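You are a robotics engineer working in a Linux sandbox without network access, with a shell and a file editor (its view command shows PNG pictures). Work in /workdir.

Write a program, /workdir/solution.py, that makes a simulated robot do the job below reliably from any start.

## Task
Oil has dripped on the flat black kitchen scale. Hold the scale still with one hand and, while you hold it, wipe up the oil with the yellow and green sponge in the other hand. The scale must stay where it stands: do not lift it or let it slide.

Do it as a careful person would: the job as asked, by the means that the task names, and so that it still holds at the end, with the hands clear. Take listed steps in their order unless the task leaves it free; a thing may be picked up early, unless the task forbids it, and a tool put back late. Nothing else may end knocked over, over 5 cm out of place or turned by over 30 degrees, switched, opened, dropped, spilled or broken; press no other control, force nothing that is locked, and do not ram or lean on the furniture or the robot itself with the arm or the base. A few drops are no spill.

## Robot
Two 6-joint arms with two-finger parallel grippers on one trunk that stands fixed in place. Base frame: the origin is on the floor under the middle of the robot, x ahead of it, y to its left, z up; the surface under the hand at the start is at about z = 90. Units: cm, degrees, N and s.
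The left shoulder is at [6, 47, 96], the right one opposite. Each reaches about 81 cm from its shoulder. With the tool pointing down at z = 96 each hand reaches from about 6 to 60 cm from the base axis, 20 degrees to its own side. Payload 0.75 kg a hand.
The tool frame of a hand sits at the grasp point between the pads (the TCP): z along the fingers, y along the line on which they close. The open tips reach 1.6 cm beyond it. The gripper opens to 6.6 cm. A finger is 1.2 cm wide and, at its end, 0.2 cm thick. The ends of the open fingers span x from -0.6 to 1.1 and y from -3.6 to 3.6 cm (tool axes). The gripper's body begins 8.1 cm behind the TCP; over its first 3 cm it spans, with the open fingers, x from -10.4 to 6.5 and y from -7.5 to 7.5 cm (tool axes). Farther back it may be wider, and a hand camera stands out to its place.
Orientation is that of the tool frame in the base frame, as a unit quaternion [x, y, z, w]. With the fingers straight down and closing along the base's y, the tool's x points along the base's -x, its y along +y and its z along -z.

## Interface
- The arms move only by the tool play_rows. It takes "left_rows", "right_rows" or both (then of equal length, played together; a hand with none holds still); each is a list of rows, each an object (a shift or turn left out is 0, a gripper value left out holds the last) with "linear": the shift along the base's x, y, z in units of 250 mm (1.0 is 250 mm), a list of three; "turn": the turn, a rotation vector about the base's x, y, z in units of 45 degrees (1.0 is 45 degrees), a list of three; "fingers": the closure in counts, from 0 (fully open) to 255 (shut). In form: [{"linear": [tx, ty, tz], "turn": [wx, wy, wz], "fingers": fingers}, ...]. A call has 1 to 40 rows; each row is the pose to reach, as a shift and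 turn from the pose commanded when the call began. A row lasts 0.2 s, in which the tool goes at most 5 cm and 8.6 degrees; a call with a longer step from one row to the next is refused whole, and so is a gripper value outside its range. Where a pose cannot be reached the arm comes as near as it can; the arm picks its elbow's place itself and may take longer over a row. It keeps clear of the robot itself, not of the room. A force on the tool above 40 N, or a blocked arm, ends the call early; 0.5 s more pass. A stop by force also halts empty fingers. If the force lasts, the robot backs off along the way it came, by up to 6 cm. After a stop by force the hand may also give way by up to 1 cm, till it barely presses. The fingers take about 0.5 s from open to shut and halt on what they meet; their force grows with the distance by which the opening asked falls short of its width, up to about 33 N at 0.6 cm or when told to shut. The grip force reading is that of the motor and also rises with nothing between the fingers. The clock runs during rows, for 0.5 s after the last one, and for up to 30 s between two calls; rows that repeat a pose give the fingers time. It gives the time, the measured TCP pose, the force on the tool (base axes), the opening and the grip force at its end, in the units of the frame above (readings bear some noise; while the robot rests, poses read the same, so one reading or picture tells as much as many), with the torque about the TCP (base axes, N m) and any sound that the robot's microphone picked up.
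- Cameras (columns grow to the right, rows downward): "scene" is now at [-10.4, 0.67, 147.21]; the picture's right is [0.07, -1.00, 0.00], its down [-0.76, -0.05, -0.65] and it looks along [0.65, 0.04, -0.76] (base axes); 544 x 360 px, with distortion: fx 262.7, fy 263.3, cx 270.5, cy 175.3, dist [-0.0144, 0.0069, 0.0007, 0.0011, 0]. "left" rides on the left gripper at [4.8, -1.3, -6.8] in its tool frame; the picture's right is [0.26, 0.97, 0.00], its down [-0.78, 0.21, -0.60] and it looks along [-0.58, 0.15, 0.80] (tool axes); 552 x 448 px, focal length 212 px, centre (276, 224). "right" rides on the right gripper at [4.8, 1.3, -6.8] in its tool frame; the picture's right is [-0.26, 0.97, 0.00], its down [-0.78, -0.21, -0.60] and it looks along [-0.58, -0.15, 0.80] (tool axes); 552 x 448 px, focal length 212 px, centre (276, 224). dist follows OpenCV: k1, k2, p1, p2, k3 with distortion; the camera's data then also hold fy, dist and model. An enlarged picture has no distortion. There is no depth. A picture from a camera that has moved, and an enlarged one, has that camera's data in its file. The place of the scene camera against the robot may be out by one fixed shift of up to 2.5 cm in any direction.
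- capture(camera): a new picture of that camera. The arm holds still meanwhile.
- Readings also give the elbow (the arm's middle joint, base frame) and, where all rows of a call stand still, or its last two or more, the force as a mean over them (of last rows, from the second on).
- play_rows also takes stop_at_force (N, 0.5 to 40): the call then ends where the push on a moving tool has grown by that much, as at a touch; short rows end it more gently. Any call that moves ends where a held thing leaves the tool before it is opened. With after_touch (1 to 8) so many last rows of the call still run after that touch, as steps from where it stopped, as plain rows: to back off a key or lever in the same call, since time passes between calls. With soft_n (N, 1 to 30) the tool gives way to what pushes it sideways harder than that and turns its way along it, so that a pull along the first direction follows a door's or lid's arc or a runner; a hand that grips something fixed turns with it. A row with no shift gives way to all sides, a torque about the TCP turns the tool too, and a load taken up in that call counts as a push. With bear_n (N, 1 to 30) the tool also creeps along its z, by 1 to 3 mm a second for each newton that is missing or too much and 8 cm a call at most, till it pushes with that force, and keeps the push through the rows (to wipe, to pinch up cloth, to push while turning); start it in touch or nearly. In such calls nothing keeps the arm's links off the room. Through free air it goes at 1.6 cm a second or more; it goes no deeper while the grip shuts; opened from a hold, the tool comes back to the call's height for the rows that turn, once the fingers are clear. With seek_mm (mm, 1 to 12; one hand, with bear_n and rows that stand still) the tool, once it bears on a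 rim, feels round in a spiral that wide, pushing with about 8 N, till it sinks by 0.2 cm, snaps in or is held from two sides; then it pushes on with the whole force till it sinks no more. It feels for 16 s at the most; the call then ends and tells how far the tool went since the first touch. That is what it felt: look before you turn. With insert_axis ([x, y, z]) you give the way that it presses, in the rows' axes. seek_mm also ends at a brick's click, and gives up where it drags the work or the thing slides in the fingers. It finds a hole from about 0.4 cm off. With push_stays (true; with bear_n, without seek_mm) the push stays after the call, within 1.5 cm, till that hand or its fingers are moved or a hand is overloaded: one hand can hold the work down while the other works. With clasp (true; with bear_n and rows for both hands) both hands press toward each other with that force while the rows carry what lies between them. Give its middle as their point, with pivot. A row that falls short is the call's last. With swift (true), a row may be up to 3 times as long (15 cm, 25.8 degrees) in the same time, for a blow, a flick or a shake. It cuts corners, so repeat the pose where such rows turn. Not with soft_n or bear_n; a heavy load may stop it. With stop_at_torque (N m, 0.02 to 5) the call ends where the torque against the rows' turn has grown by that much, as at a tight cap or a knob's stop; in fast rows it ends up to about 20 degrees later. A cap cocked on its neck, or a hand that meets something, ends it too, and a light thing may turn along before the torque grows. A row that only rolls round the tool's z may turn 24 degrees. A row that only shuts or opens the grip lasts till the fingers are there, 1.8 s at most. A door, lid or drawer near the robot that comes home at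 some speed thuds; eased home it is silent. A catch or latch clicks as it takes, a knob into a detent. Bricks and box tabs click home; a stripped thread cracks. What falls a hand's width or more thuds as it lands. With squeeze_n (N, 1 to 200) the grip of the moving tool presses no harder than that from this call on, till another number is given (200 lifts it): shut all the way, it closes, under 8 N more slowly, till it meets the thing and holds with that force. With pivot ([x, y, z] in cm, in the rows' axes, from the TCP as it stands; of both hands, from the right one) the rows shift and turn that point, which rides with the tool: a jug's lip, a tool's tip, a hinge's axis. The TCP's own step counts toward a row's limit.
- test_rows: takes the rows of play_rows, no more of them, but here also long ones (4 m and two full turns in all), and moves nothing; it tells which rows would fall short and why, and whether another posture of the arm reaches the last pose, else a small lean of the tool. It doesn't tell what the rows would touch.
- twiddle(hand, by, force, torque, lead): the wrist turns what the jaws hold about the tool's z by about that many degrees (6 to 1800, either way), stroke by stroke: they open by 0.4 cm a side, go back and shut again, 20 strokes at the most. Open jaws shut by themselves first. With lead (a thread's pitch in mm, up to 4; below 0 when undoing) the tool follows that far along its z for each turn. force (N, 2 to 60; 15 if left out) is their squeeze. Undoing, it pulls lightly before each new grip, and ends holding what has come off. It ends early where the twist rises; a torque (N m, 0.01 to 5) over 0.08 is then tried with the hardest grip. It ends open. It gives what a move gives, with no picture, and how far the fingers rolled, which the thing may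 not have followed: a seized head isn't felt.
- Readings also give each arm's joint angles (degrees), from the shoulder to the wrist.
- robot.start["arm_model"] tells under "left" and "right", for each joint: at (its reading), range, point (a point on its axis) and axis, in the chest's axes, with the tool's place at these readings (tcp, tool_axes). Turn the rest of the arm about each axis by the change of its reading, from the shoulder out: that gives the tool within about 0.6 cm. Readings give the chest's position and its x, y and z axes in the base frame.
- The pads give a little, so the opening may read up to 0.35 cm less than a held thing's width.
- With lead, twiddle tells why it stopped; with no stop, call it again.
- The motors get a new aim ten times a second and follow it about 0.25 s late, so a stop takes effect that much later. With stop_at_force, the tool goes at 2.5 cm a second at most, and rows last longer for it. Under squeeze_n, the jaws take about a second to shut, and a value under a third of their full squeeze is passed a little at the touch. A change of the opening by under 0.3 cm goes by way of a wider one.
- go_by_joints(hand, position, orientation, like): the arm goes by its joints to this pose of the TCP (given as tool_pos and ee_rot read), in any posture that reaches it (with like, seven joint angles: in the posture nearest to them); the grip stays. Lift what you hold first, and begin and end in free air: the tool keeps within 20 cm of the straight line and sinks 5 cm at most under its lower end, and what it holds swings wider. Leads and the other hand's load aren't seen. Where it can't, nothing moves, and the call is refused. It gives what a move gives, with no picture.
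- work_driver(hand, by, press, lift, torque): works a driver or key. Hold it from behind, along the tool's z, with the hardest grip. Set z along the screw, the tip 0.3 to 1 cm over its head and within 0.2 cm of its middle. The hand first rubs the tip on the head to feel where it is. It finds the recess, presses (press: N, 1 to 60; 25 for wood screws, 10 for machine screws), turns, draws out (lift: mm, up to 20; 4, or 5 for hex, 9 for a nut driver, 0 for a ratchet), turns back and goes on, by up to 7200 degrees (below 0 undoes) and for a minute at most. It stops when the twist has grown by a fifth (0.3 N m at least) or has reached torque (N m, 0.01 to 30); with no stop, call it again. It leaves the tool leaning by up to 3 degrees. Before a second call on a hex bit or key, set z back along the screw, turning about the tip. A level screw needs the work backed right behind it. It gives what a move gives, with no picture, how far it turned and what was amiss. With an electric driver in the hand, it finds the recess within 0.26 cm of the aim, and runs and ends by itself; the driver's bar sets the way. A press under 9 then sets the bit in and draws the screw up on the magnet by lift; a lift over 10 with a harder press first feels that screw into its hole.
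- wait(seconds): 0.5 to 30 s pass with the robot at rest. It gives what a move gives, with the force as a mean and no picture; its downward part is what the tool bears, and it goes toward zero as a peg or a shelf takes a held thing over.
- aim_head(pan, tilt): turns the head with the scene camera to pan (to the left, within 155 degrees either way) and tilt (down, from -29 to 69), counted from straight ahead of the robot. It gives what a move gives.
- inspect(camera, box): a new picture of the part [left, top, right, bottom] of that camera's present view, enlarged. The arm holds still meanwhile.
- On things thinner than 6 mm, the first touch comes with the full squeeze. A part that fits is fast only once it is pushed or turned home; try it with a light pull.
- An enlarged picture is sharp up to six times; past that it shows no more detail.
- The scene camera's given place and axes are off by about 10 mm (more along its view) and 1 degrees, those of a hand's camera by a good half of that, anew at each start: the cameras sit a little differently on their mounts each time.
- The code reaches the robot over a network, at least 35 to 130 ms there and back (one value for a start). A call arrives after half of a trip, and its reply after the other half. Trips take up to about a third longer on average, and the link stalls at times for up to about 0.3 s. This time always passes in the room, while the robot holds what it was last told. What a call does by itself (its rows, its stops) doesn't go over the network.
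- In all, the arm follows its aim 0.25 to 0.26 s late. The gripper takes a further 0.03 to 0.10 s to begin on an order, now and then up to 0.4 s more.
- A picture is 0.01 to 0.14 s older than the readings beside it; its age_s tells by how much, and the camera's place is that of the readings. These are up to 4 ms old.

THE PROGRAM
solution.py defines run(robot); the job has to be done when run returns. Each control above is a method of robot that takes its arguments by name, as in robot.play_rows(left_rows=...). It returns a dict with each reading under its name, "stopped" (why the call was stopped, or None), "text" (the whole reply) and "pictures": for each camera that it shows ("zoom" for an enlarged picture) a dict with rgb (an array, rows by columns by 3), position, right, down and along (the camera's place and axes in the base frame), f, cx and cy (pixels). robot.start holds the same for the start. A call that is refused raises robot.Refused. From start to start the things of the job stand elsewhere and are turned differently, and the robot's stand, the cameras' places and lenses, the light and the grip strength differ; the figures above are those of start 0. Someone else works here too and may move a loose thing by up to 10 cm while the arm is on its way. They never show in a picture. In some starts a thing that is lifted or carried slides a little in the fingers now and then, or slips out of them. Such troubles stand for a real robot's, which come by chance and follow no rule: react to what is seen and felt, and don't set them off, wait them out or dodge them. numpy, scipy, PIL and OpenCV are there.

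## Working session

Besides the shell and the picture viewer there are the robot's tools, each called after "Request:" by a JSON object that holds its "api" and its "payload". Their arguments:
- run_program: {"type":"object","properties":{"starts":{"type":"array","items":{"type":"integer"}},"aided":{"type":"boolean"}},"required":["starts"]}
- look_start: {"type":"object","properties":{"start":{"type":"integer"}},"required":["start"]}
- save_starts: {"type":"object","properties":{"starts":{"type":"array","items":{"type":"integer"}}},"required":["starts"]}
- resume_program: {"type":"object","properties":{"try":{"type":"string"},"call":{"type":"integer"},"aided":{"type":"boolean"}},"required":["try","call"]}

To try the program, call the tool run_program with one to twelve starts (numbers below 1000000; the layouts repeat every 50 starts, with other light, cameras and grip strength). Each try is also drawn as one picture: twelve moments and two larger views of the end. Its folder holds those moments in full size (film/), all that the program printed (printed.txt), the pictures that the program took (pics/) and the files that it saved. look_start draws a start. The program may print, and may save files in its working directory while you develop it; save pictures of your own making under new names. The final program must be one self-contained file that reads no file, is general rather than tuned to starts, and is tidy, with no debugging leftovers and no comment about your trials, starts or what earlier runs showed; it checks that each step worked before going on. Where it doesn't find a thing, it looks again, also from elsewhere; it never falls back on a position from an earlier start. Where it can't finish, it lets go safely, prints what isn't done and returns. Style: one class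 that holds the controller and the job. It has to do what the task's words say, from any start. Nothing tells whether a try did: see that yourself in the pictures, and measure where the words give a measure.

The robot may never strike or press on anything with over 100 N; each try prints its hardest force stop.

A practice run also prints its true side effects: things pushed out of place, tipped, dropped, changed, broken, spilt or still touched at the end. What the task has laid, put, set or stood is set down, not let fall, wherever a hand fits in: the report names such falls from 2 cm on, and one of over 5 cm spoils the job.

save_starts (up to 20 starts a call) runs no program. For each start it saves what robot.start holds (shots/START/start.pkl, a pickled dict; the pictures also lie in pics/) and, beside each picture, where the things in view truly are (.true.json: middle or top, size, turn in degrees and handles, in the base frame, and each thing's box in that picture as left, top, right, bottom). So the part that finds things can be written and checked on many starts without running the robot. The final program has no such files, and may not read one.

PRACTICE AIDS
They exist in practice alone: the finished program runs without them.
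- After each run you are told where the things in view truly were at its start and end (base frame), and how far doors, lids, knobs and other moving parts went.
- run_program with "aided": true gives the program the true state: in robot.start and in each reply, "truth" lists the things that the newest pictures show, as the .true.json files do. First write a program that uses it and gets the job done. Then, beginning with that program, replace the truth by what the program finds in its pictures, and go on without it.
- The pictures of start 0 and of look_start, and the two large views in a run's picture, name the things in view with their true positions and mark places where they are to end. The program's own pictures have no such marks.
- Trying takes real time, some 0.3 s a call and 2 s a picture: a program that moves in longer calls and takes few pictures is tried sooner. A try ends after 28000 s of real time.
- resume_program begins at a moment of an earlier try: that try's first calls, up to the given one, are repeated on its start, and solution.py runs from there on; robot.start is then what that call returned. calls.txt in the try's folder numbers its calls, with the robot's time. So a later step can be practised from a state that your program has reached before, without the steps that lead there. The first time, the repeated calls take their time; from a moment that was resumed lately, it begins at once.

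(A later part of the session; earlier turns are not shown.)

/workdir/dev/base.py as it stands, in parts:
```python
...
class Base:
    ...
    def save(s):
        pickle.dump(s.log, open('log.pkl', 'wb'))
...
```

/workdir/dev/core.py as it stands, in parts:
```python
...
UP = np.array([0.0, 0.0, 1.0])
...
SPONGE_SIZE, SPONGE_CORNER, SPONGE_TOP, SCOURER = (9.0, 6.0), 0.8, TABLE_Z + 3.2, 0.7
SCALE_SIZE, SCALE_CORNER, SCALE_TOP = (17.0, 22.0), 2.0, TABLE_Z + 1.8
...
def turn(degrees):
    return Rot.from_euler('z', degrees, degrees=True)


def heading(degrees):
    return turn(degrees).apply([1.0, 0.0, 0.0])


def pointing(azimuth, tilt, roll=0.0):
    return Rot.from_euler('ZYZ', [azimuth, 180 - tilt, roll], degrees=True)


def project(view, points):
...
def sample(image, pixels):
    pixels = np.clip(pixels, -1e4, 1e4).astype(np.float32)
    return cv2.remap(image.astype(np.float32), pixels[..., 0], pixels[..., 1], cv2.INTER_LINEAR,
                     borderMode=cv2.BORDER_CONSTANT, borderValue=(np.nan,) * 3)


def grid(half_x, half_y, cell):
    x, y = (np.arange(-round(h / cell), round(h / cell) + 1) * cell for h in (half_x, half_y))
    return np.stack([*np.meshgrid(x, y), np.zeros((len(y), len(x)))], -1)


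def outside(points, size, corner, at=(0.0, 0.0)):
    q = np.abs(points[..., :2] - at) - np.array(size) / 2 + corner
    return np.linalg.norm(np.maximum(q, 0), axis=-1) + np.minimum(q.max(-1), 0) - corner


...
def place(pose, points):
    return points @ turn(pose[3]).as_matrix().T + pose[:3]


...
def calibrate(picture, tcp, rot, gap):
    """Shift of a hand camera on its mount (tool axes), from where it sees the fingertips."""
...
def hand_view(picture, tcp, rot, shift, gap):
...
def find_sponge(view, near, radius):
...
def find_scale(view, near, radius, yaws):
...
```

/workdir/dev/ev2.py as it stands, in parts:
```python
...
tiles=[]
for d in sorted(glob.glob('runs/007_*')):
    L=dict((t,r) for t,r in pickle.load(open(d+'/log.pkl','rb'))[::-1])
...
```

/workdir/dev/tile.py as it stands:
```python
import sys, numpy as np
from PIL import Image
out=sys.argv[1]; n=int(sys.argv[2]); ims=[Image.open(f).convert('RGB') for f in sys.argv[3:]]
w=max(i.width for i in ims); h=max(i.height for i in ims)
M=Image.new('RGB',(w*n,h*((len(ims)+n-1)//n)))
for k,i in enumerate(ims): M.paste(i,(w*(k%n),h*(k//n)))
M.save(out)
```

View /workdir/dev/t.png

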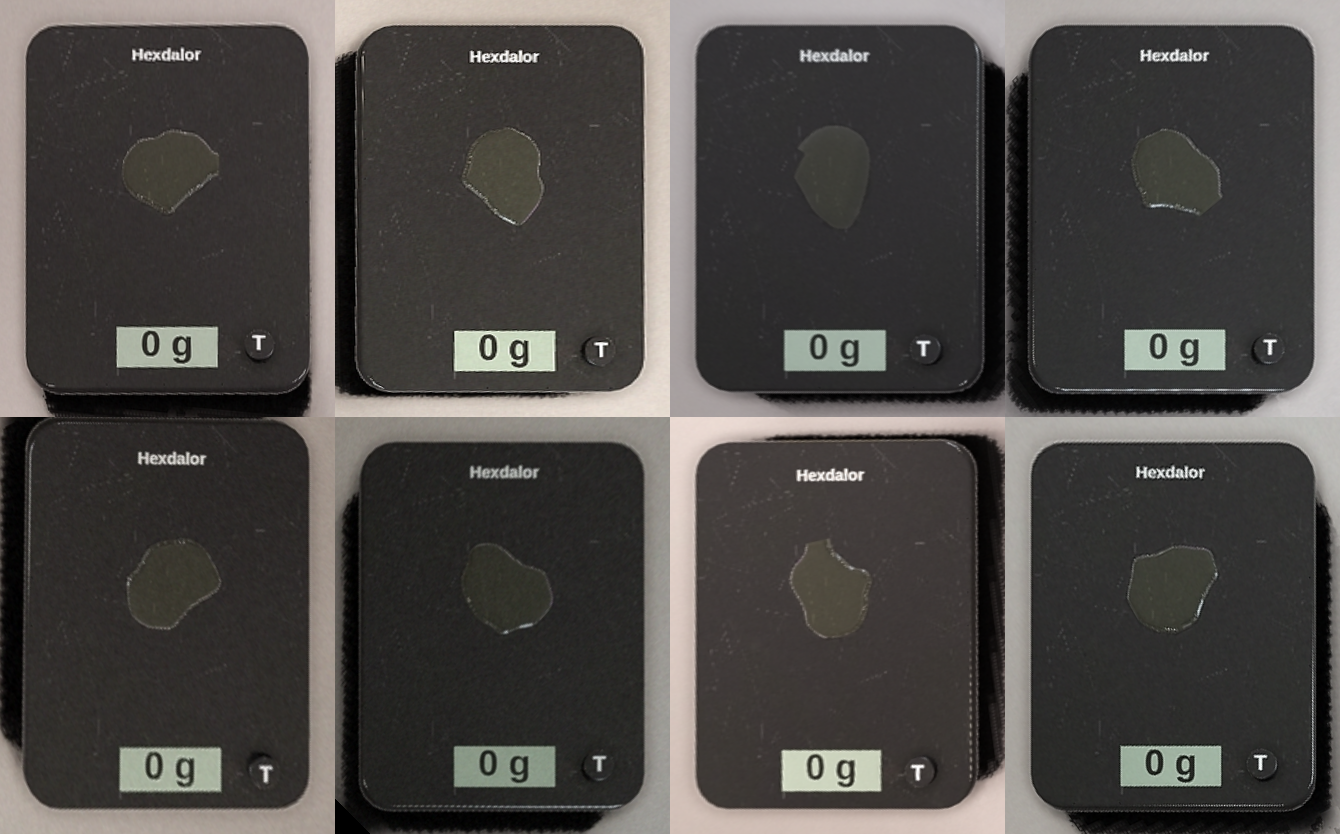

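View /workdir/dev/t2.png

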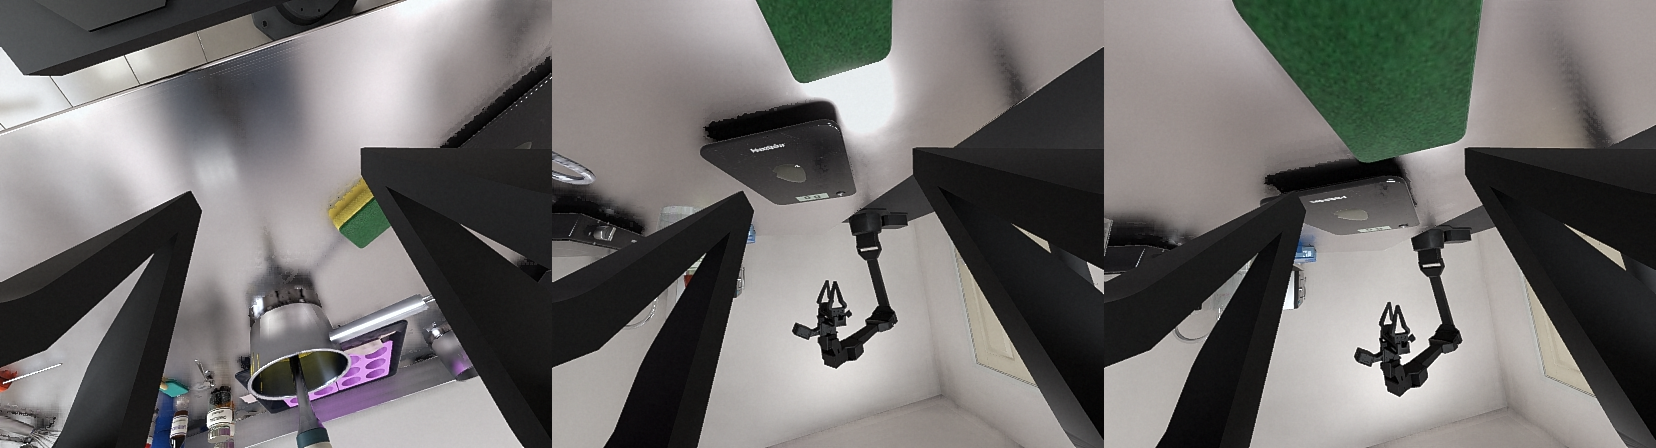

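```bash
cd /workdir; sed -i 's/DISPLAY_AT, DISPLAY_SIZE = .*/DISPLAY_AT, DISPLAY_SIZE = (0.0, -8.5), (6.05, 2.45)/' dev/core.py
cat > dev/job0.py <<'E'
np.set_printoptions(precision=2, suppress=True, linewidth=200)
LOG = open('log.txt', 'w')
def log(*a): print(*a, file=LOG, flush=True)
SHOULDER = {'left': np.array([6, 47, 96.]), 'right': np.array([6, -47, 96.])}
PARK = {'left': np.array([28, 33, 110.]), 'right': np.array([28, -40, 110.])}
def bearing(v): return np.degrees(np.arctan2(v[1], v[0]))
def wrap(a): return (a + 180) % 360 - 180
def stretch(hand, pos, rot): return np.linalg.norm(pos - 20 * rot.apply(UP) - SHOULDER[hand])
def S(f): return f and f"{f['pose']} tip {f['tip']} sc {f['score']:.2f} seen {f['seen']:.2f} m {f.get('match',0):.2f}"

class Job:
    def __init__(self, robot):
        self.robot = robot; self.state = dict(robot.start); self.shift = {}
    def pos(self, h): return np.array(self.state[h + '_tool_pos'], float)
    def rot(self, h): return Rot.from_quat(self.state[h + '_ee_rot'])
    def gap(self, h): return self.state[h + '_finger_gap']
    def play(self, tag='', **kw):
        r = self.robot.play_rows(**kw); self.state.update(r)
        for h in ('left', 'right'):
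            if h + '_rows' in kw: log(f"{r['time']:.1f}", tag, h[0], self.pos(h), 'F', r[h + '_contact_force'], 'gap', self.gap(h), r[h + '_grip_force'], r['stopped'], [l for l in r['text'].split('\n') if ':' not in l[:42] or 'sound' in l or 'press' in l])
        return r
    def rows(self, h, pos, rot, pace=3.0, fingers=None):
        shift = pos - self.pos(h); twist = (rot * self.rot(h).inv()).as_rotvec(degrees=True)
        n = min(39, int(np.ceil(max(np.linalg.norm(shift) / pace, np.linalg.norm(twist) / 6.5, 1))))
        extra = {} if fingers is None else {'fingers': fingers}
        return [{'linear': (shift * t / 25).tolist(), 'turn': (twist * t / 45).tolist(), **extra} for t in [*np.arange(1, n + 1) / n, 1]]
    def move(self, h, pos, rot, pace=3.0, fingers=None, within=0.5, tries=3, **kw):
        for _ in range(tries):
            r = self.play('move', **{h + '_rows': self.rows(h, pos, rot, pace, fingers)}, **kw)
            if np.linalg.norm(self.pos(h) - pos) < within or r['stopped']: break
        return r
    def picture(self, c): return self.robot.capture(camera=c)['pictures'][c]
    def look(self, h): return hand_view(self.picture(h), self.pos(h), self.rot(h), self.shift[h], self.gap(h))
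    def zoom(self, at, half):
        u = project(self.scene, at); w = half * self.scene['f'] / ((at - self.scene['position']) @ self.scene['along'])
        return self.robot.inspect(camera='scene', box=[int(u[0] - w), int(u[1] - w * .66), int(u[0] + w), int(u[1] + w * .66)])['pictures']['zoom']
    def survey(self):
        for h in PARK: self.move(h, PARK[h], pointing(0, 0), within=2)
        self.state.update(self.robot.aim_head(pan=-5, tilt=47))
        for h in PARK: self.shift[h], s = calibrate(self.picture(h), self.pos(h), self.rot(h), self.gap(h)); log(h, self.shift[h], s)
        self.scene = self.picture('scene')
        self.scale = find_scale(self.scene, (44, 5), 22, range(0, 360, 5)); log(S(self.scale))
        self.sponge = find_sponge(self.scene, (40, -15), 28); log(S(self.sponge))
        self.oil = place(self.scale['pose'], np.array([0, 2.3, 0]))
    def grasp(self, squeeze):
        oil = np.array([*self.oil[:2], SCALE_TOP + 3]); az = bearing(oil - SHOULDER['right'])
        self.tilt = tilt = next((t for t in range(25, 48) if stretch('right', oil, pointing(az, t)) < 59), 48)
        pose = self.sponge['pose'].copy(); pose[2] = SPONGE_TOP
        az = (pose[3] + 60) % 180 - 60; tip = Rot.identity(); log('tilt', tilt, 'az', az)
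        def goal(d):
            az_ = az + (pose[3] - az + 90) % 180 - 90
            return pose[:3] - 0.9 * UP + d * (UP - 0.7 * heading(az_)), tip.inv() * pointing(az_, tilt)
        self.move('right', goal(13)[0], goal(13)[1], within=2)
        for d in (8, 5, 3.3):
            self.move('right', *goal(d), pace=1.5, within=0.4)
            f = find_sponge(self.look('right'), pose, 14); log(d, S(f))
            pose, tip = f['pose'], Rot.from_rotvec([*f['tip'], 0], degrees=True)
            log('err', turn(-az).apply(self.pos('right') - goal(d)[0]))
        self.move('right', *goal(0), pace=0.8, within=0.3)
        log('err', turn(-az).apply(self.pos('right') - goal(0)[0]))
        log(S(find_sponge(self.look('right'), pose, 14)))
        self.home = goal(0); self.tip = tip
        self.zoom(pose[:3], 12)
        self.play('grip', right_rows=[{'fingers': 255}] * 3, squeeze_n=squeeze)
        self.picture('right'); self.zoom(pose[:3], 12)
        self.move('right', self.home[0] + 3.2 * UP, self.home[1], pace=1.5, within=0.4, tries=4)
        self.picture('right'); self.zoom(pose[:3], 12)
    def hold(self, force):
        pose = self.scale['pose'].copy(); pose[2] = SCALE_TOP
        spots = [np.array([x, y, 0]) for x in (-6, 6) for y in (-8.3, 8.3) if (x, y) != (6, -8.3)]
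        spot = max(spots, key=lambda s: place(pose, s) @ heading(110))
        R = pointing(-80, 32, 180); tip = Rot.identity()
        self.move('left', np.array([33, 25, 108.]), pointing(45, 0), fingers=255, within=3)
        for d in (14, 8, 3):
            p = place(pose, spot) + d * UP - 1.6 * R.apply(UP)
            self.move('left', p, tip.inv() * R, within=0.5)
            f = find_scale(self.look('left'), pose, 6, pose[3] + np.arange(-8, 9, 4)); log(d, S(f))
            if d > 5: pose = f['pose']
        self.scale_pose = pose
        self.move('left', place(pose, spot) + 1.0 * UP - 1.6 * R.apply(UP), R, pace=1)
        r = self.play('press', left_rows=[{}] * 12, bear_n=force, push_stays=True, insert_axis=[0, 0, -1]); log(r['text'])
        self.picture('left'); self.zoom(self.scale['pose'][:3], 18)
    def wipe(self, force):
        oil = place(self.scale_pose, np.array([0, 2.3, 0])); az = bearing(oil - SHOULDER['right'])
        R = self.tip.inv() * pointing(az, self.tilt); side = heading(az + 90)
        standby = oil - 16 * heading(az); standby[2] = SCALE_TOP + 3.7
        self.move('right', self.pos('right'), R, within=1)
        for k in range(3):
            p = oil - 2.5 * side; p[2] = SCALE_TOP + 3.7
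            self.move('right', p, R, pace=2)
            self.move('right', p - 1.0 * UP, R, pace=1)
            self.zoom(self.scale['pose'][:3], 18)
            r = self.play('press', right_rows=[{}] * 8, bear_n=force, insert_axis=[0, 0, -1])
            if k == 0: log(r['text'])
            self.zoom(self.scale['pose'][:3], 18); self.picture('right')
            path = [*np.linspace(0, 5, 6)[1:], *np.linspace(5, 0, 6)[1:]] * (k + 1)
            r = self.play('wipe', right_rows=[{'linear': (side * s / 25).tolist()} for s in path], bear_n=force, insert_axis=[0, 0, -1])
            if k == 0: log(r['text'])
            self.zoom(self.scale['pose'][:3], 18)
            self.move('right', np.array([*self.pos('right')[:2], SCALE_TOP + 3.7]), R, pace=1, tries=4)
            self.move('right', standby, R, pace=2)
            self.zoom(self.scale['pose'][:3], 18); self.picture('left'); log('left', self.pos('left'), self.state['left_contact_force'])

def run(robot):
    j = Job(robot); j.survey(); j.grasp(12); j.hold(10); j.wipe(5)
E
cat dev/core.py dev/job0.py > solution.py
```

```text
(no output)
```

Request:
{"api": "run_program", "payload": {"starts": [3], "aided": true}}

```text
start 3: the program ran to its end; ended at 96 s after 83 calls; force stops 0; side effects: kitchen scale is still touched; sponge is still touched; picture: runs/008_start3/film.png
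truly, at the start (base frame, cm): sponge middle [30.5, -15.8, 91.6]; kitchen scale middle [43.0, 0.0, 90.9], turned -90.0 degrees; kitchen scale tare button middle [34.4, -5.5, 91.9], slid to -0.0 (shut 0.0, open 0.2); cordless stick blender middle [67.5, -43.5, 108.5], turned -90.0 degrees; saucepan of soap batter middle [68.5, -36.4, 96.3], turned -90.0 degrees; jug of lye solution middle [64.0, 25.0, 97.2], turned 110.0 degrees
truly, at the end (base frame, cm): sponge middle [36.1, -11.5, 94.3]; kitchen scale middle [43.1, -0.1, 90.9], turned -90.0 degrees; kitchen scale tare button middle [34.5, -5.6, 91.9], slid to -0.0 (shut 0.0, open 0.2); jug of lye solution middle [64.0, 25.0, 97.2], turned 110.0 degrees; splash goggles middle [56.6, 44.1, 91.9], turned -87.0 degrees; saucepan of soap batter middle [68.5, -36.4, 96.3], turned -90.0 degrees
truly, parts that move: kitchen scale tare button slides from 0 (shut) to 2 (open) mm: -0 at the start, -0 to -0 on the way, -0 at the end
```

```bash
cd /workdir; d=$(ls -d runs/* | tail -1); grep -v -E "^(left_|right_|chest|head|time|left joints|right joints)" $d/log.txt | cut -c1-260; ls $d/pics/*.png | xargs -n1 basename | tr '\n' ' '
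```

```text
2.4 move l [ 28.19  32.81 110.26] F [11.6, -7.0, 7.0] gap 6.59 0.0 None ["left joints allow a turn about the tool's z of: [200.0, -140.0]"]
4.4 move r [ 28.26 -39.76 110.11] F [11.5, 4.3, 5.3] gap 6.59 0.1 None ["right joints allow a turn about the tool's z of: [150.0, -190.0]"]
left [ 0.13  0.28 -0.15] 1.0
right [-0.7   0.38  0.04] 1.0
[ 44.58   0.52  90.75 270.01] tip [-0.25  0.19] sc 1.00 seen 1.00 m 0.80
[ 31.35 -15.03  94.1   66.71] tip [-0.23 -0.3 ] sc 1.00 seen 1.00 m 0.00
tilt 25 az 66.70865180507614
9.2 move r [ 27.34 -23.86 105.81] F [-0.6, -1.4, 5.7] gap 6.59 0.1 None ["right joints allow a turn about the tool's z of: [200.0, -140.0]"]
11.1 move r [ 29.23 -20.24 100.26] F [1.0, -1.1, 7.2] gap 6.59 0.0 None ["right joints allow a turn about the tool's z of: [200.0, -140.0]"]
8 [ 30.31 -15.48  94.11  64.42] tip [-1.82  0.87] sc 0.94 seen 0.89 m 0.00
err [ 0.8  -1.11 -0.95]
12.3 move r [ 28.76 -18.67  98.24] F [1.6, 0.0, 6.8] gap 6.59 0.0 None ["right joints allow a turn about the tool's z of: [200.0, -150.0]"]
5 [ 30.22 -15.51  94.04  64.55] tip [-1.85  0.73] sc 1.00 seen 1.00 m 0.00
err [ 0.02 -0.04  0.1 ]
13.6 move r [ 29.26 -17.64  96.37] F [-0.4, -3.4, 5.8] gap 6.59 0.0 None ["right joints allow a turn about the tool's z of: [200.0, -150.0]"]
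3.3 [ 30.26 -15.47  93.9   64.45] tip [-2.02  0.77] sc 0.98 seen 1.00 m 0.00
err [-0.08 -0.03  0.07]
15.7 move r [ 30.16 -15.61  92.86] F [-3.1, -5.4, 4.8] gap 6.59 0.0 None ["right joints allow a turn about the tool's z of: [200.0, -150.0]"]
err [-0.17  0.03 -0.14]
[ 30.36 -14.97  93.96  65.68] tip [-4.27 -4.91] sc 0.96 seen 0.74 m 0.00
21.1 grip r [ 30.16 -15.44  92.77] F [-2.7, -2.9, 3.2] gap 3.61 9.1 None ["right joints allow a turn about the tool's z of: [200.0, -150.0]"]
22.6 move r [ 30.15 -15.51  94.8 ] F [-0.6, 0.5, -9.6] gap 3.4 8.3 None ["right joints allow a turn about the tool's z of: [190.0, -150.0]"]
23.9 move r [ 30.3  -15.47  96.35] F [6.7, 6.7, -3.9] gap 3.3 9.9 None ["right joints allow a turn about the tool's z of: [190.0, -150.0]"]
26.2 move l [ 32.63  25.38 108.09] F [-9.3, 9.6, -8.2] gap 0.0 24.9 None ["left joints allow a turn about the tool's z of: [260.0, -90.0]"]
29.0 move l [ 36.28   7.37 107.18] F [-4.3, 6.6, 0.8] gap 0.0 24.7 None ["left joints allow a turn about the tool's z of: [310.0, -30.0]"]
14 [ 42.77   0.29  91.33 271.54] tip [-0.9 -2. ] sc 0.99 seen 0.86 m 0.67
30.5 move l [ 34.45   6.76 100.54] F [5.0, -4.2, 6.0] gap 0.0 24.9 None ["left joints allow a turn about the tool's z of: [310.0, -30.0]"]
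8 [ 43.04   0.51  91.37 271.47] tip [-0.64 -2.59] sc 0.90 seen 0.74 m 0.48
31.8 move l [34.13  7.05 96.35] F [1.9, -2.4, 7.1] gap 0.0 24.5 None ["left joints allow a turn about the tool's z of: [300.0, -40.0]"]
32.7 move l [34.52  7.14 95.69] F [-2.5, 2.2, 3.5] gap 0.0 24.9 None ["left joints allow a turn about the tool's z of: [300.0, -40.0]"]
3 [ 39.06   0.39  90.9  270.86] tip [-2.32  0.69] sc 0.37 seen 0.61 m 0.36
34.0 move l [34.57  7.15 93.67] F [3.1, -1.8, 7.9] gap 0.0 25.0 None ["left joints allow a turn about the tool's z of: [300.0, -40.0]"]
37.0 press l [34.61  7.   93.1 ] F [-0.1, 1.5, 14.7] gap 0.0 24.6 None ['left_still pressing with: 10', "left joints allow a turn about the tool's z of: [300.0, -40.0]"]
38.5 move r [ 30.39 -15.45  96.45] F [2.5, 1.7, -5.1] gap 3.23 10.0 None ['left_still pressing with: 10', "right joints allow a turn about the tool's z of: [170.0, -180.0]"]
41.7 move r [47.04 -0.79 96.13] F [-17.6, -16.8, -4.8] gap 3.23 9.2 None ['left_still pressing with: 10', "right joints allow a turn about the tool's z of: [180.0, -170.0]"]
42.6 move r [47.25 -0.98 95.56] F [-17.8, -18.4, -4.6] gap 3.23 10.0 None ['left_still pressing with: 10', "right joints allow a turn about the tool's z of: [180.0, -170.0]"]
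43.8 move r [47.34 -0.96 95.  ] F [2.4, 3.2, 6.1] gap 3.23 9.8 None ['left_still pressing with: 10', "right joints allow a turn about the tool's z of: [180.0, -170.0]"]
44.8 move r [47.46 -1.03 94.31] F [8.4, 9.3, 8.9] gap 3.25 10.4 None ['left_still pressing with: 10', "right joints allow a turn about the tool's z of: [180.0, -170.0]"]
47.0 press r [47.52 -1.01 93.99] F [9.8, 11.6, 9.9] gap 3.28 10.5 None ['left_still pressing with: 10', "right joints allow a turn about the tool's z of: [180.0, -170.0]"]
49.7 wipe r [46.62 -0.24 93.9 ] F [-1.8, 3.0, 5.7] gap 3.25 10.8 None ['left_still pressing with: 10', "right joints allow a turn about the tool's z of: [180.0, -170.0]"]
50.9 move r [47.22 -1.09 94.8 ] F [-17.8, -18.9, -4.8] gap 3.23 10.1 None ['left_still pressing with: 10', "right joints allow a turn about the tool's z of: [170.0, -170.0]"]
52.1 move r [46.95 -0.57 95.24] F [-15.7, -18.2, -4.5] gap 3.23 9.5 None ['left_still pressing with: 10', "right joints allow a turn about the tool's z of: [170.0, -170.0]"]
53.1 move r [46.65 -0.09 95.14] F [6.2, 5.6, 4.0] gap 3.23 10.1 None ['left_still pressing with: 10', "right joints allow a turn about the tool's z of: [170.0, -170.0]"]
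55.6 move r [ 35.16 -11.85  95.12] F [12.7, 11.9, -0.6] gap 3.23 9.4 None ['left_still pressing with: 10', "right joints allow a turn about the tool's z of: [170.0, -170.0]"]
left [34.62  6.97 93.09] [-1.7, 4.6, 14.7]
58.4 move r [46.87 -0.87 96.55] F [-17.9, -17.8, -4.9] gap 3.23 10.5 None ['left_still pressing with: 10', "right joints allow a turn about the tool's z of: [170.0, -170.0]"]
59.3 move r [47.23 -1.06 95.66] F [-9.8, -10.0, 0.2] gap 3.23 10.2 None ['left_still pressing with: 10', "right joints allow a turn about the tool's z of: [180.0, -170.0]"]
60.5 move r [47.34 -0.91 94.78] F [-1.0, 0.0, 6.4] gap 3.23 10.2 None ['left_still pressing with: 10', "right joints allow a turn about the tool's z of: [180.0, -170.0]"]
62.7 press r [47.5  -0.85 94.14] F [5.5, 6.7, 9.1] gap 3.25 10.4 None ['left_still pressing with: 10', "right joints allow a turn about the tool's z of: [180.0, -170.0]"]
68.9 wipe r [46.32  0.41 93.89] F [-3.9, 7.1, 12.4] gap 3.02 8.9 None ['left_still pressing with: 10', "right joints allow a turn about the tool's z of: [180.0, -170.0]"]
70.2 move r [47.14 -0.76 94.21] F [-17.4, -16.1, -2.3] gap 3.04 10.5 None ['left_still pressing with: 10', "right joints allow a turn about the tool's z of: [170.0, -170.0]"]
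71.3 move r [46.69  0.01 95.07] F [-7.2, -9.4, 0.1] gap 3.04 11.0 None ['left_still pressing with: 10', "right joints allow a turn about the tool's z of: [170.0, -170.0]"]
72.3 move r [46.4   0.47 94.99] F [0.0, -1.4, 0.3] gap 3.04 10.8 None ['left_still pressing with: 10', "right joints allow a turn about the tool's z of: [170.0, -170.0]"]
73.3 move r [46.35  0.51 95.  ] F [2.4, 2.2, -1.8] gap 3.04 10.5 None ['left_still pressing with: 10', "right joints allow a turn about the tool's z of: [170.0, -170.0]"]
75.9 move r [ 35.13 -11.84  95.8 ] F [11.8, 12.3, 0.1] gap 3.04 10.7 None ['left_still pressing with: 10', "right joints allow a turn about the tool's z of: [170.0, -170.0]"]
left [34.64  6.95 93.08] [-1.8, 3.3, 14.9]
78.6 move r [46.86 -0.92 96.25] F [-17.3, -17.0, -4.6] gap 3.04 11.0 None ['left_still pressing with: 10', "right joints allow a turn about the tool's z of: [180.0, -170.0]"]
79.5 move r [47.26 -0.91 95.58] F [-16.9, -18.4, -5.1] gap 3.04 10.4 None ['left_still pressing with: 10', "right joints allow a turn about the tool's z of: [180.0, -170.0]"]
80.7 move r [47.43 -0.98 94.57] F [6.3, 8.0, 7.0] gap 3.04 11.1 None ['left_still pressing with: 10', "right joints allow a turn about the tool's z of: [180.0, -170.0]"]
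83.0 press r [47.57 -0.93 94.04] F [11.1, 13.3, 9.7] gap 3.07 12.0 None ['left_still pressing with: 10', "right joints allow a turn about the tool's z of: [180.0, -170.0]"]
89.7 wipe r [46.6  -0.09 93.89] F [-6.3, 0.8, 7.9] gap 3.07 12.1 None ['left_still pressing with: 10', "right joints allow a turn about the tool's z of: [180.0, -170.0]"]
90.9 move r [47.13 -1.04 94.34] F [-16.1, -17.5, -2.1] gap 3.04 10.9 None ['left_still pressing with: 10', "right joints allow a turn about the tool's z of: [170.0, -170.0]"]
92.1 move r [46.92 -0.48 95.02] F [-11.2, -13.4, -2.0] gap 3.02 10.9 None ['left_still pressing with: 10', "right joints allow a turn about the tool's z of: [170.0, -170.0]"]
93.0 move r [46.61 -0.02 95.14] F [-0.6, -0.5, 1.8] gap 3.02 10.6 None ['left_still pressing with: 10', "right joints allow a turn about the tool's z of: [170.0, -170.0]"]
95.6 move r [ 35.47 -11.62  95.44] F [12.2, 12.9, -0.4] gap 3.02 11.0 None ['left_still pressing with: 10', "right joints allow a turn about the tool's z of: [170.0, -170.0]"]
left [34.65  6.92 93.08] [0.1, 1.7, 15.4]
000_left.png 000_right.png 000_scene.png 005_left.png 006_right.png 007_scene.png 010_right.png 013_right.png 015_right.png 017_right.png 018_zoom.png 021_right.png 022_zoom.png 025_right.png 026_zoom.png 030_left.png 032_left.png 036_left.png 040_left.png 041_zoom.png 048_zoom.png 050_zoom.png 051_right.png 054_zoom.png 060_zoom.png 061_left.png 065_zoom.png 068_zoom.png 069_right.png 072_zoom.png 079_zoom.png 080_left.png 084_zoom.png 087_zoom.png 088_right.png 091_zoom.png 097_zoom.png 098_left.png 
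```

```bash
cd /workdir; d=runs/008_start3/pics; python3 dev/tile.py dev/t.png 3 $d/{017_right,018_zoom,022_zoom,025_right,026_zoom,040_left,041_zoom,048_zoom,050_zoom,054_zoom,060_zoom,097_zoom}.png
```

```text
(no output)
```

View /workdir/dev/t.png

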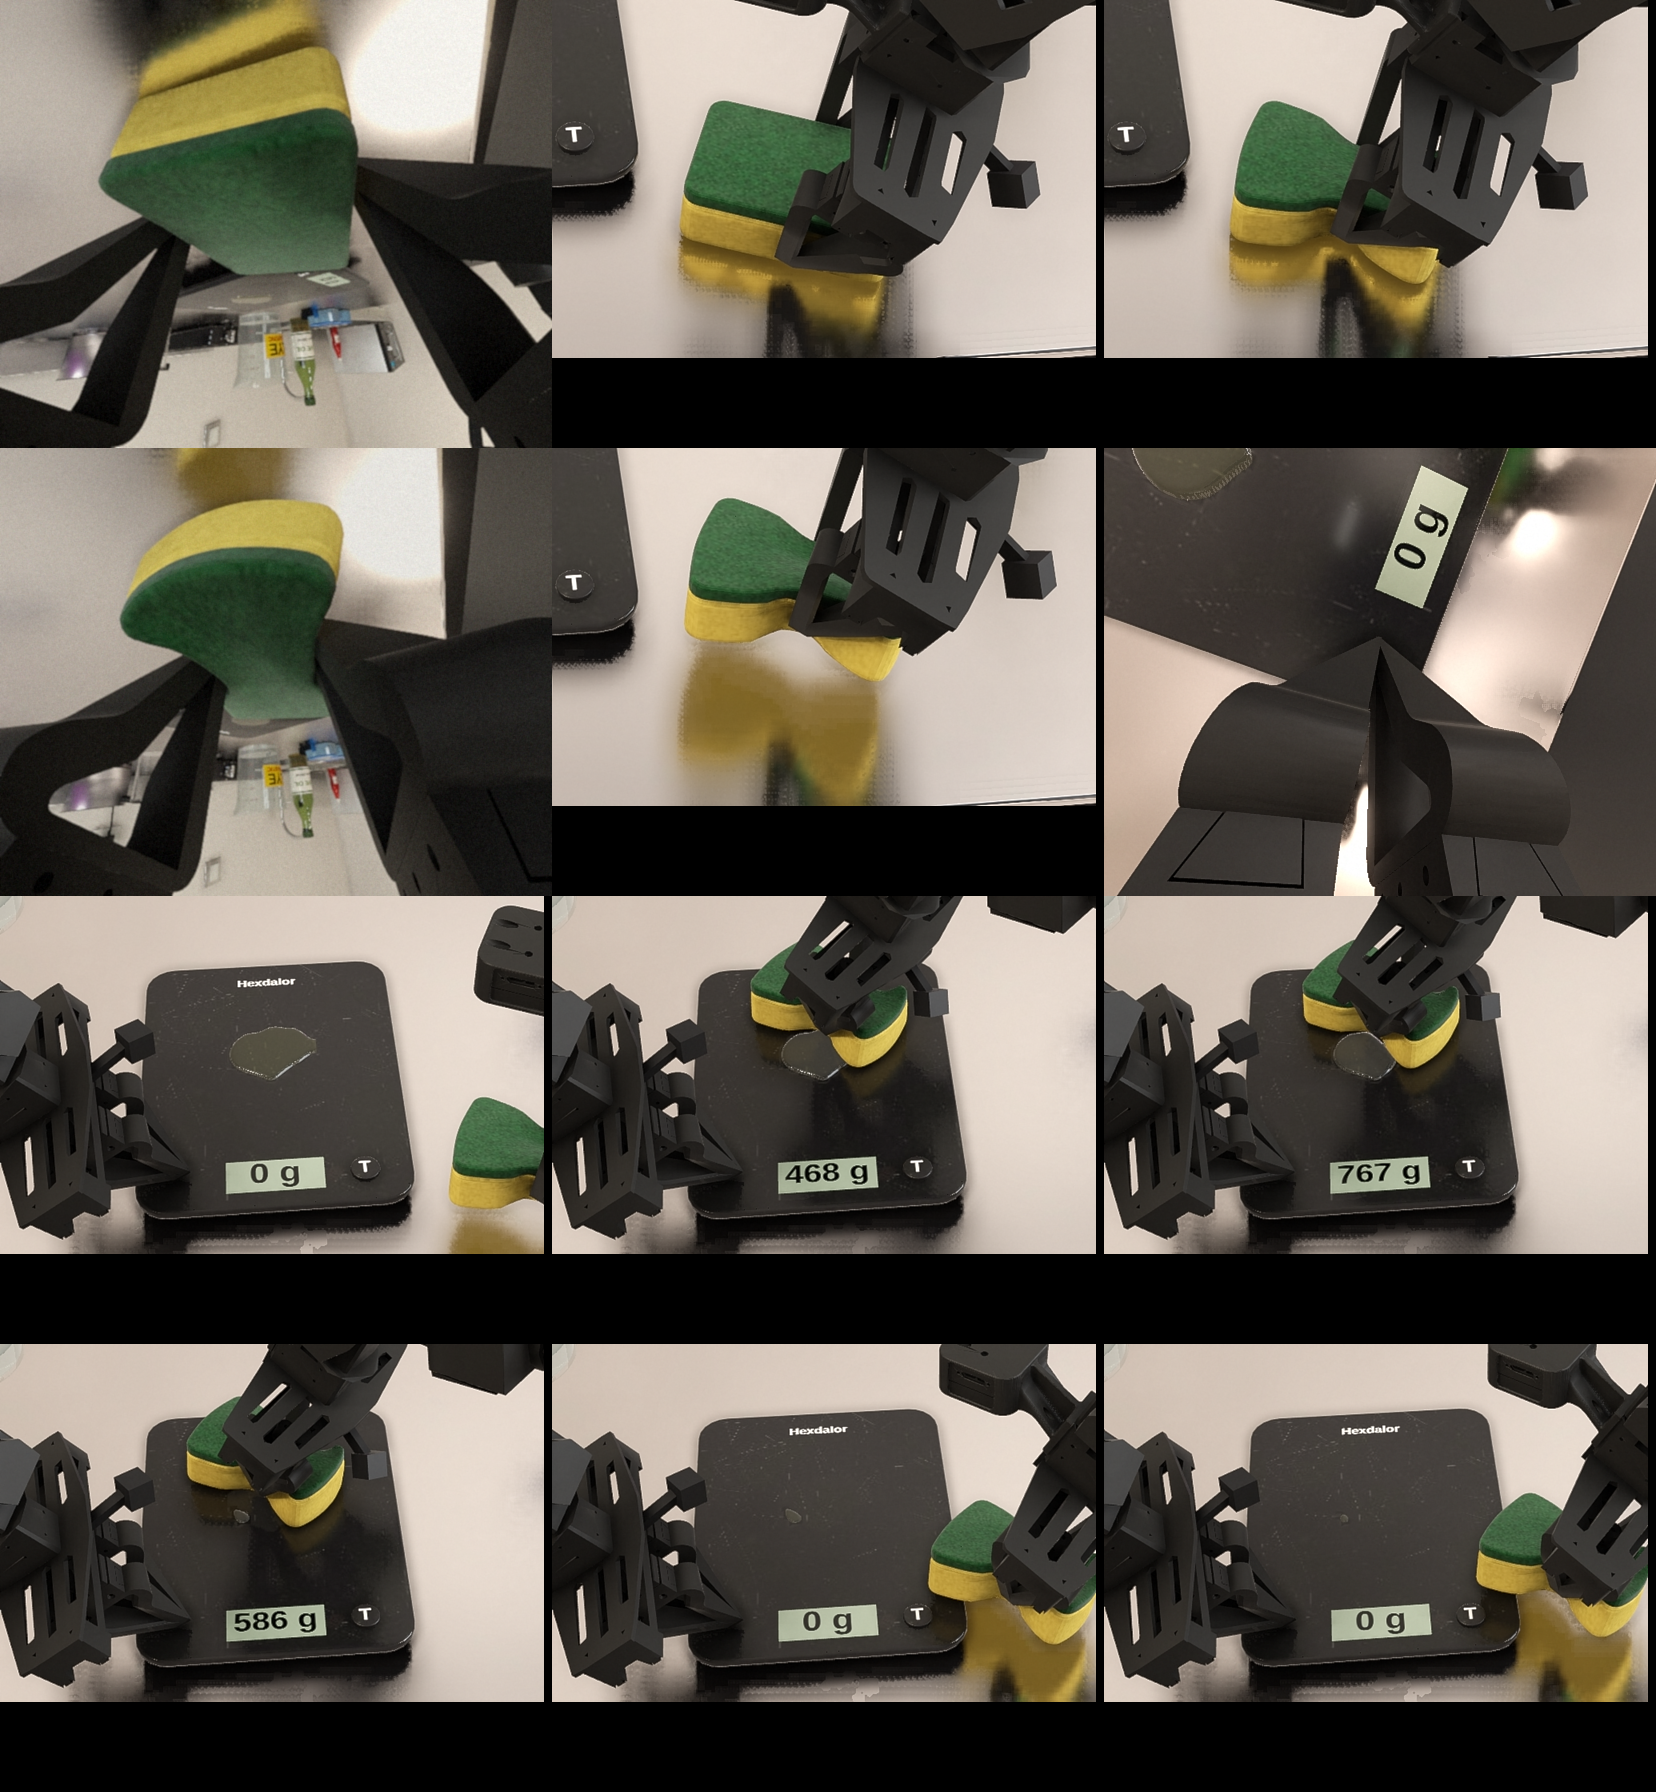

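```bash
cd /workdir; ls runs/007_start0/film; python3 - <<'E'
from PIL import Image
import glob
f=sorted(glob.glob('runs/007_start0/film/*'))
a=Image.open(f[4]).crop((280,20,560,220)).resize((840,600),Image.LANCZOS)
b=Image.open(sorted(glob.glob('runs/007_start0/pics/*right.png'))[1]).crop((150,200,500,448)).resize((840,595),Image.LANCZOS)
M=Image.new('RGB',(1680,600)); M.paste(a,(0,0)); M.paste(b,(840,0)); M.save('dev/t.png')
E
```

```text
00_0s.png
01_0s.png
02_4s.png
03_4s.png
04_9s.png
05_9s.png
06_17s.png
07_17s.png
08_23s.png
09_23s.png
10_25s.png
11_25s.png
```

View /workdir/dev/t.png

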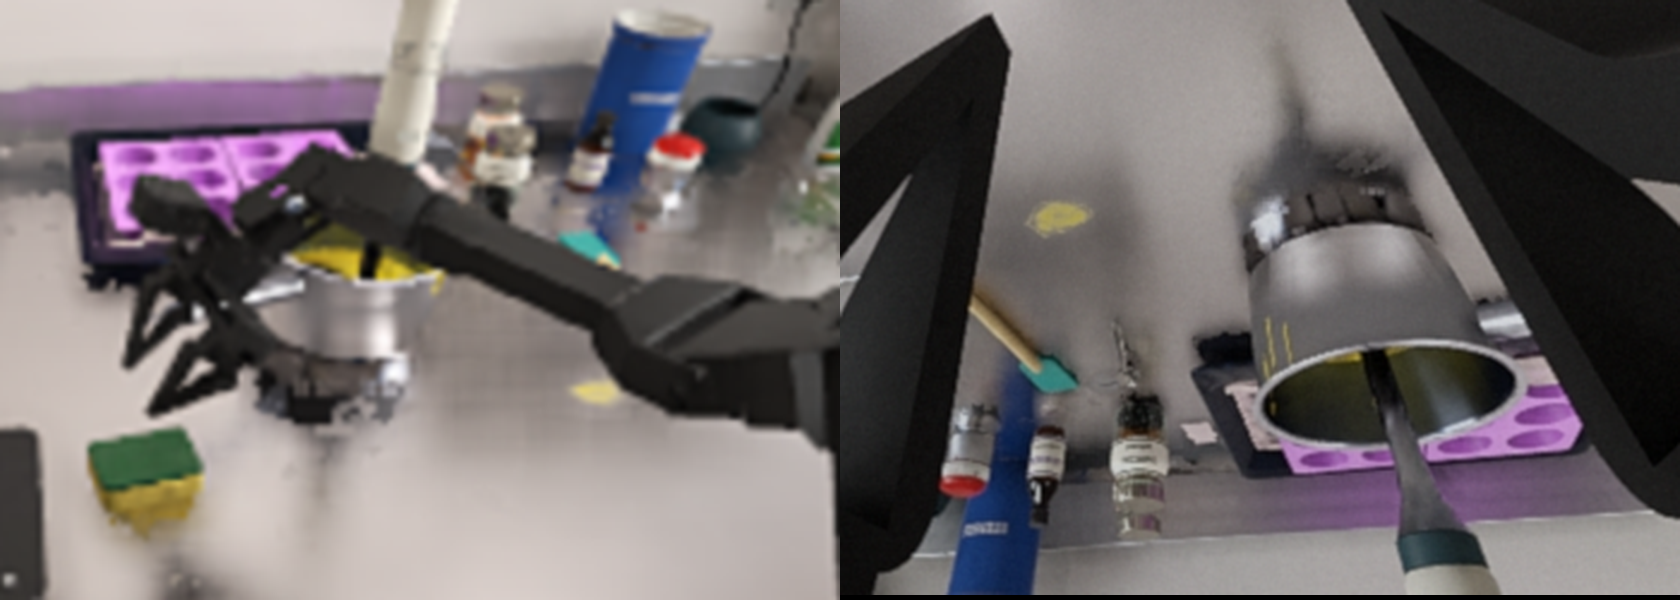

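```bash
cd /workdir; python3 - <<'E'
import pickle, numpy as np, sys
sys.path.insert(0,'dev')
from core import *
np.set_printoptions(precision=2, suppress=True)
def ray(v,u): 
    d=v['along']+(u[0]-v['cx'])/v['f']*v['right']+(u[1]-v['cy'])/v['f']*v['down']; return d/np.linalg.norm(d)
def tri(obs):
    A=np.zeros((3,3)); b=np.zeros(3)
    for v,u,dy in obs:
        d=ray(v,u); P=np.eye(3)-np.outer(d,d); A+=P; b+=P@(v['position']-[0,dy,0])
    x=np.linalg.solve(A,b); return x,[np.round(project(v,x+[0,dy,0])-u,1) for v,u,dy in obs]
S=lambda s,c: pickle.load(open(f'shots/{s}/start.pkl','rb'))['pictures'][c]
z=dict(pickle.load(open('runs/004_start3/log.pkl','rb')))['zoom']['pictures']['zoom']
c16=dict(pickle.load(open('runs/007_start16/log.pkl','rb')))['calR']['pictures']['right']
obs=[(z,(391,5),0),(c16,(437,301),0),(S(3,'right'),(919-552,329),0),(S(9,'right'),(357,794-448),5),(S(12,'right'),(863-552,803-448),5),(S(16,'right'),(1446-1104,786-448),0),(S(0,'scene'),(324,99),10)]
print(tri(obs))
E
```

```text
(array([ 60.98, -19.85,  99.49]), [array([  1. , -11.2]), array([19.1, 18.5]), array([-9.6, -2.3]), array([-9.6, -7.4]), array([-9.7, -1.6]), array([  4.9, -12.9]), array([-5.5,  2.7])])
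```

```bash
cd /workdir; cat > dev/ev3.py <<'E'
import sys, glob, pickle, json; sys.path.insert(0,'dev')
from core import *
from PIL import Image
np.set_printoptions(precision=2, suppress=True, linewidth=200)
def load(f):
    v={k:(np.array(x) if isinstance(x,list) else x) for k,x in json.load(open(f[:-4]+'.json')).items()}
    v['rgb']=np.array(Image.open(f).convert('RGB')); return v
items=[]
for d in sorted(glob.glob('runs/007_*'))[:6]:
    items.append((sorted(glob.glob(d+'/pics/*scene.png'))[1],sorted(glob.glob(d+'/pics/*zoom.png'))[0]))
for n in ('041','060','079','097'): items.append(('runs/008_start3/pics/007_scene.png',f'runs/008_start3/pics/{n}_zoom.png'))
tiles=[]
for a,b in items:
    sc=find_scale(load(a),(44,5),22,range(0,360,5)); v=load(b)
    f=find_scale(v,sc['pose'],4,sc['pose'][3]+np.arange(-8,9,4))
    g=grid(8.5,11,0.1)[::-1]
    rgb=np.nan_to_num(sample(v['rgb'],project(f['view'],place(f['pose'],g))))
    s=cv2.GaussianBlur(rgb,(0,0),1.5)
    c=(s[...,1]-s[...,2])/(s.mean(2)+10); inner=outside(g,(15,14),2,(0,2))<0
    c-=np.median(c[inner]); l=np.log(s.mean(2)+10); l-=np.median(l[inner])
    print(b,round(f['score'],2),'bg',np.median(rgb[inner],0),'ctr',np.median(rgb[75:95,75:95].reshape(-1,3),0),'c',np.median(c[75:95,75:95]).round(3),'mad',(1.48*np.median(abs(c[inner]))).round(4),'max',c[inner].max().round(3))
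    tiles.append(np.vstack([np.clip(rgb*2.2,0,255),np.repeat(np.clip(128+c*700,0,255)[...,None],3,2),np.repeat(np.clip(128+l*400,0,255)[...,None],3,2)]).astype(np.uint8))
Image.fromarray(np.hstack(tiles)).save('dev/t.png')
E
python3 dev/ev3.py
```

```text
runs/007_start0/pics/006_zoom.png 1.0 bg [54.28 50.22 49.19] ctr [68.53 65.03 55.44] c 0.116 mad 0.0114 max 0.137
runs/007_start11/pics/006_zoom.png 0.99 bg [61.42 57.93 55.  ] ctr [77.61 74.83 62.13] c 0.114 mad 0.0119 max 0.127
runs/007_start16/pics/006_zoom.png 1.0 bg [49.82 48.5  49.99] ctr [62.68 62.28 56.69] c 0.107 mad 0.0071 max 0.116
runs/007_start2/pics/006_zoom.png 1.0 bg [52.69 52.36 53.  ] ctr [66.43 67.47 59.61] c 0.118 mad 0.009 max 0.129
runs/007_start23/pics/006_zoom.png 0.98 bg [46.92 43.91 41.76] ctr [58.38 55.83 46.47] c 0.111 mad 0.0159 max 0.129
runs/007_start29/pics/006_zoom.png 1.0 bg [38.41 37.74 36.13] ctr [49.23 49.08 40.83] c 0.111 mad 0.0155 max 0.137
runs/008_start3/pics/041_zoom.png 0.88 bg [68.28 63.88 59.55] ctr [84.02 80.03 65.02] c 0.122 mad 0.008 max 0.128
runs/008_start3/pics/060_zoom.png 0.81 bg [67.   62.62 58.03] ctr [68.7  64.22 59.  ] c 0.018 mad 0.0086 max 0.547
runs/008_start3/pics/079_zoom.png 0.82 bg [66.82 62.38 57.96] ctr [67.2  63.08 58.05] c 0.016 mad 0.0081 max 0.595
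runs/008_start3/pics/097_zoom.png 0.81 bg [66.68 62.25 57.87] ctr [67.   62.97 58.09] c 0.013 mad 0.0087 max 0.604
```

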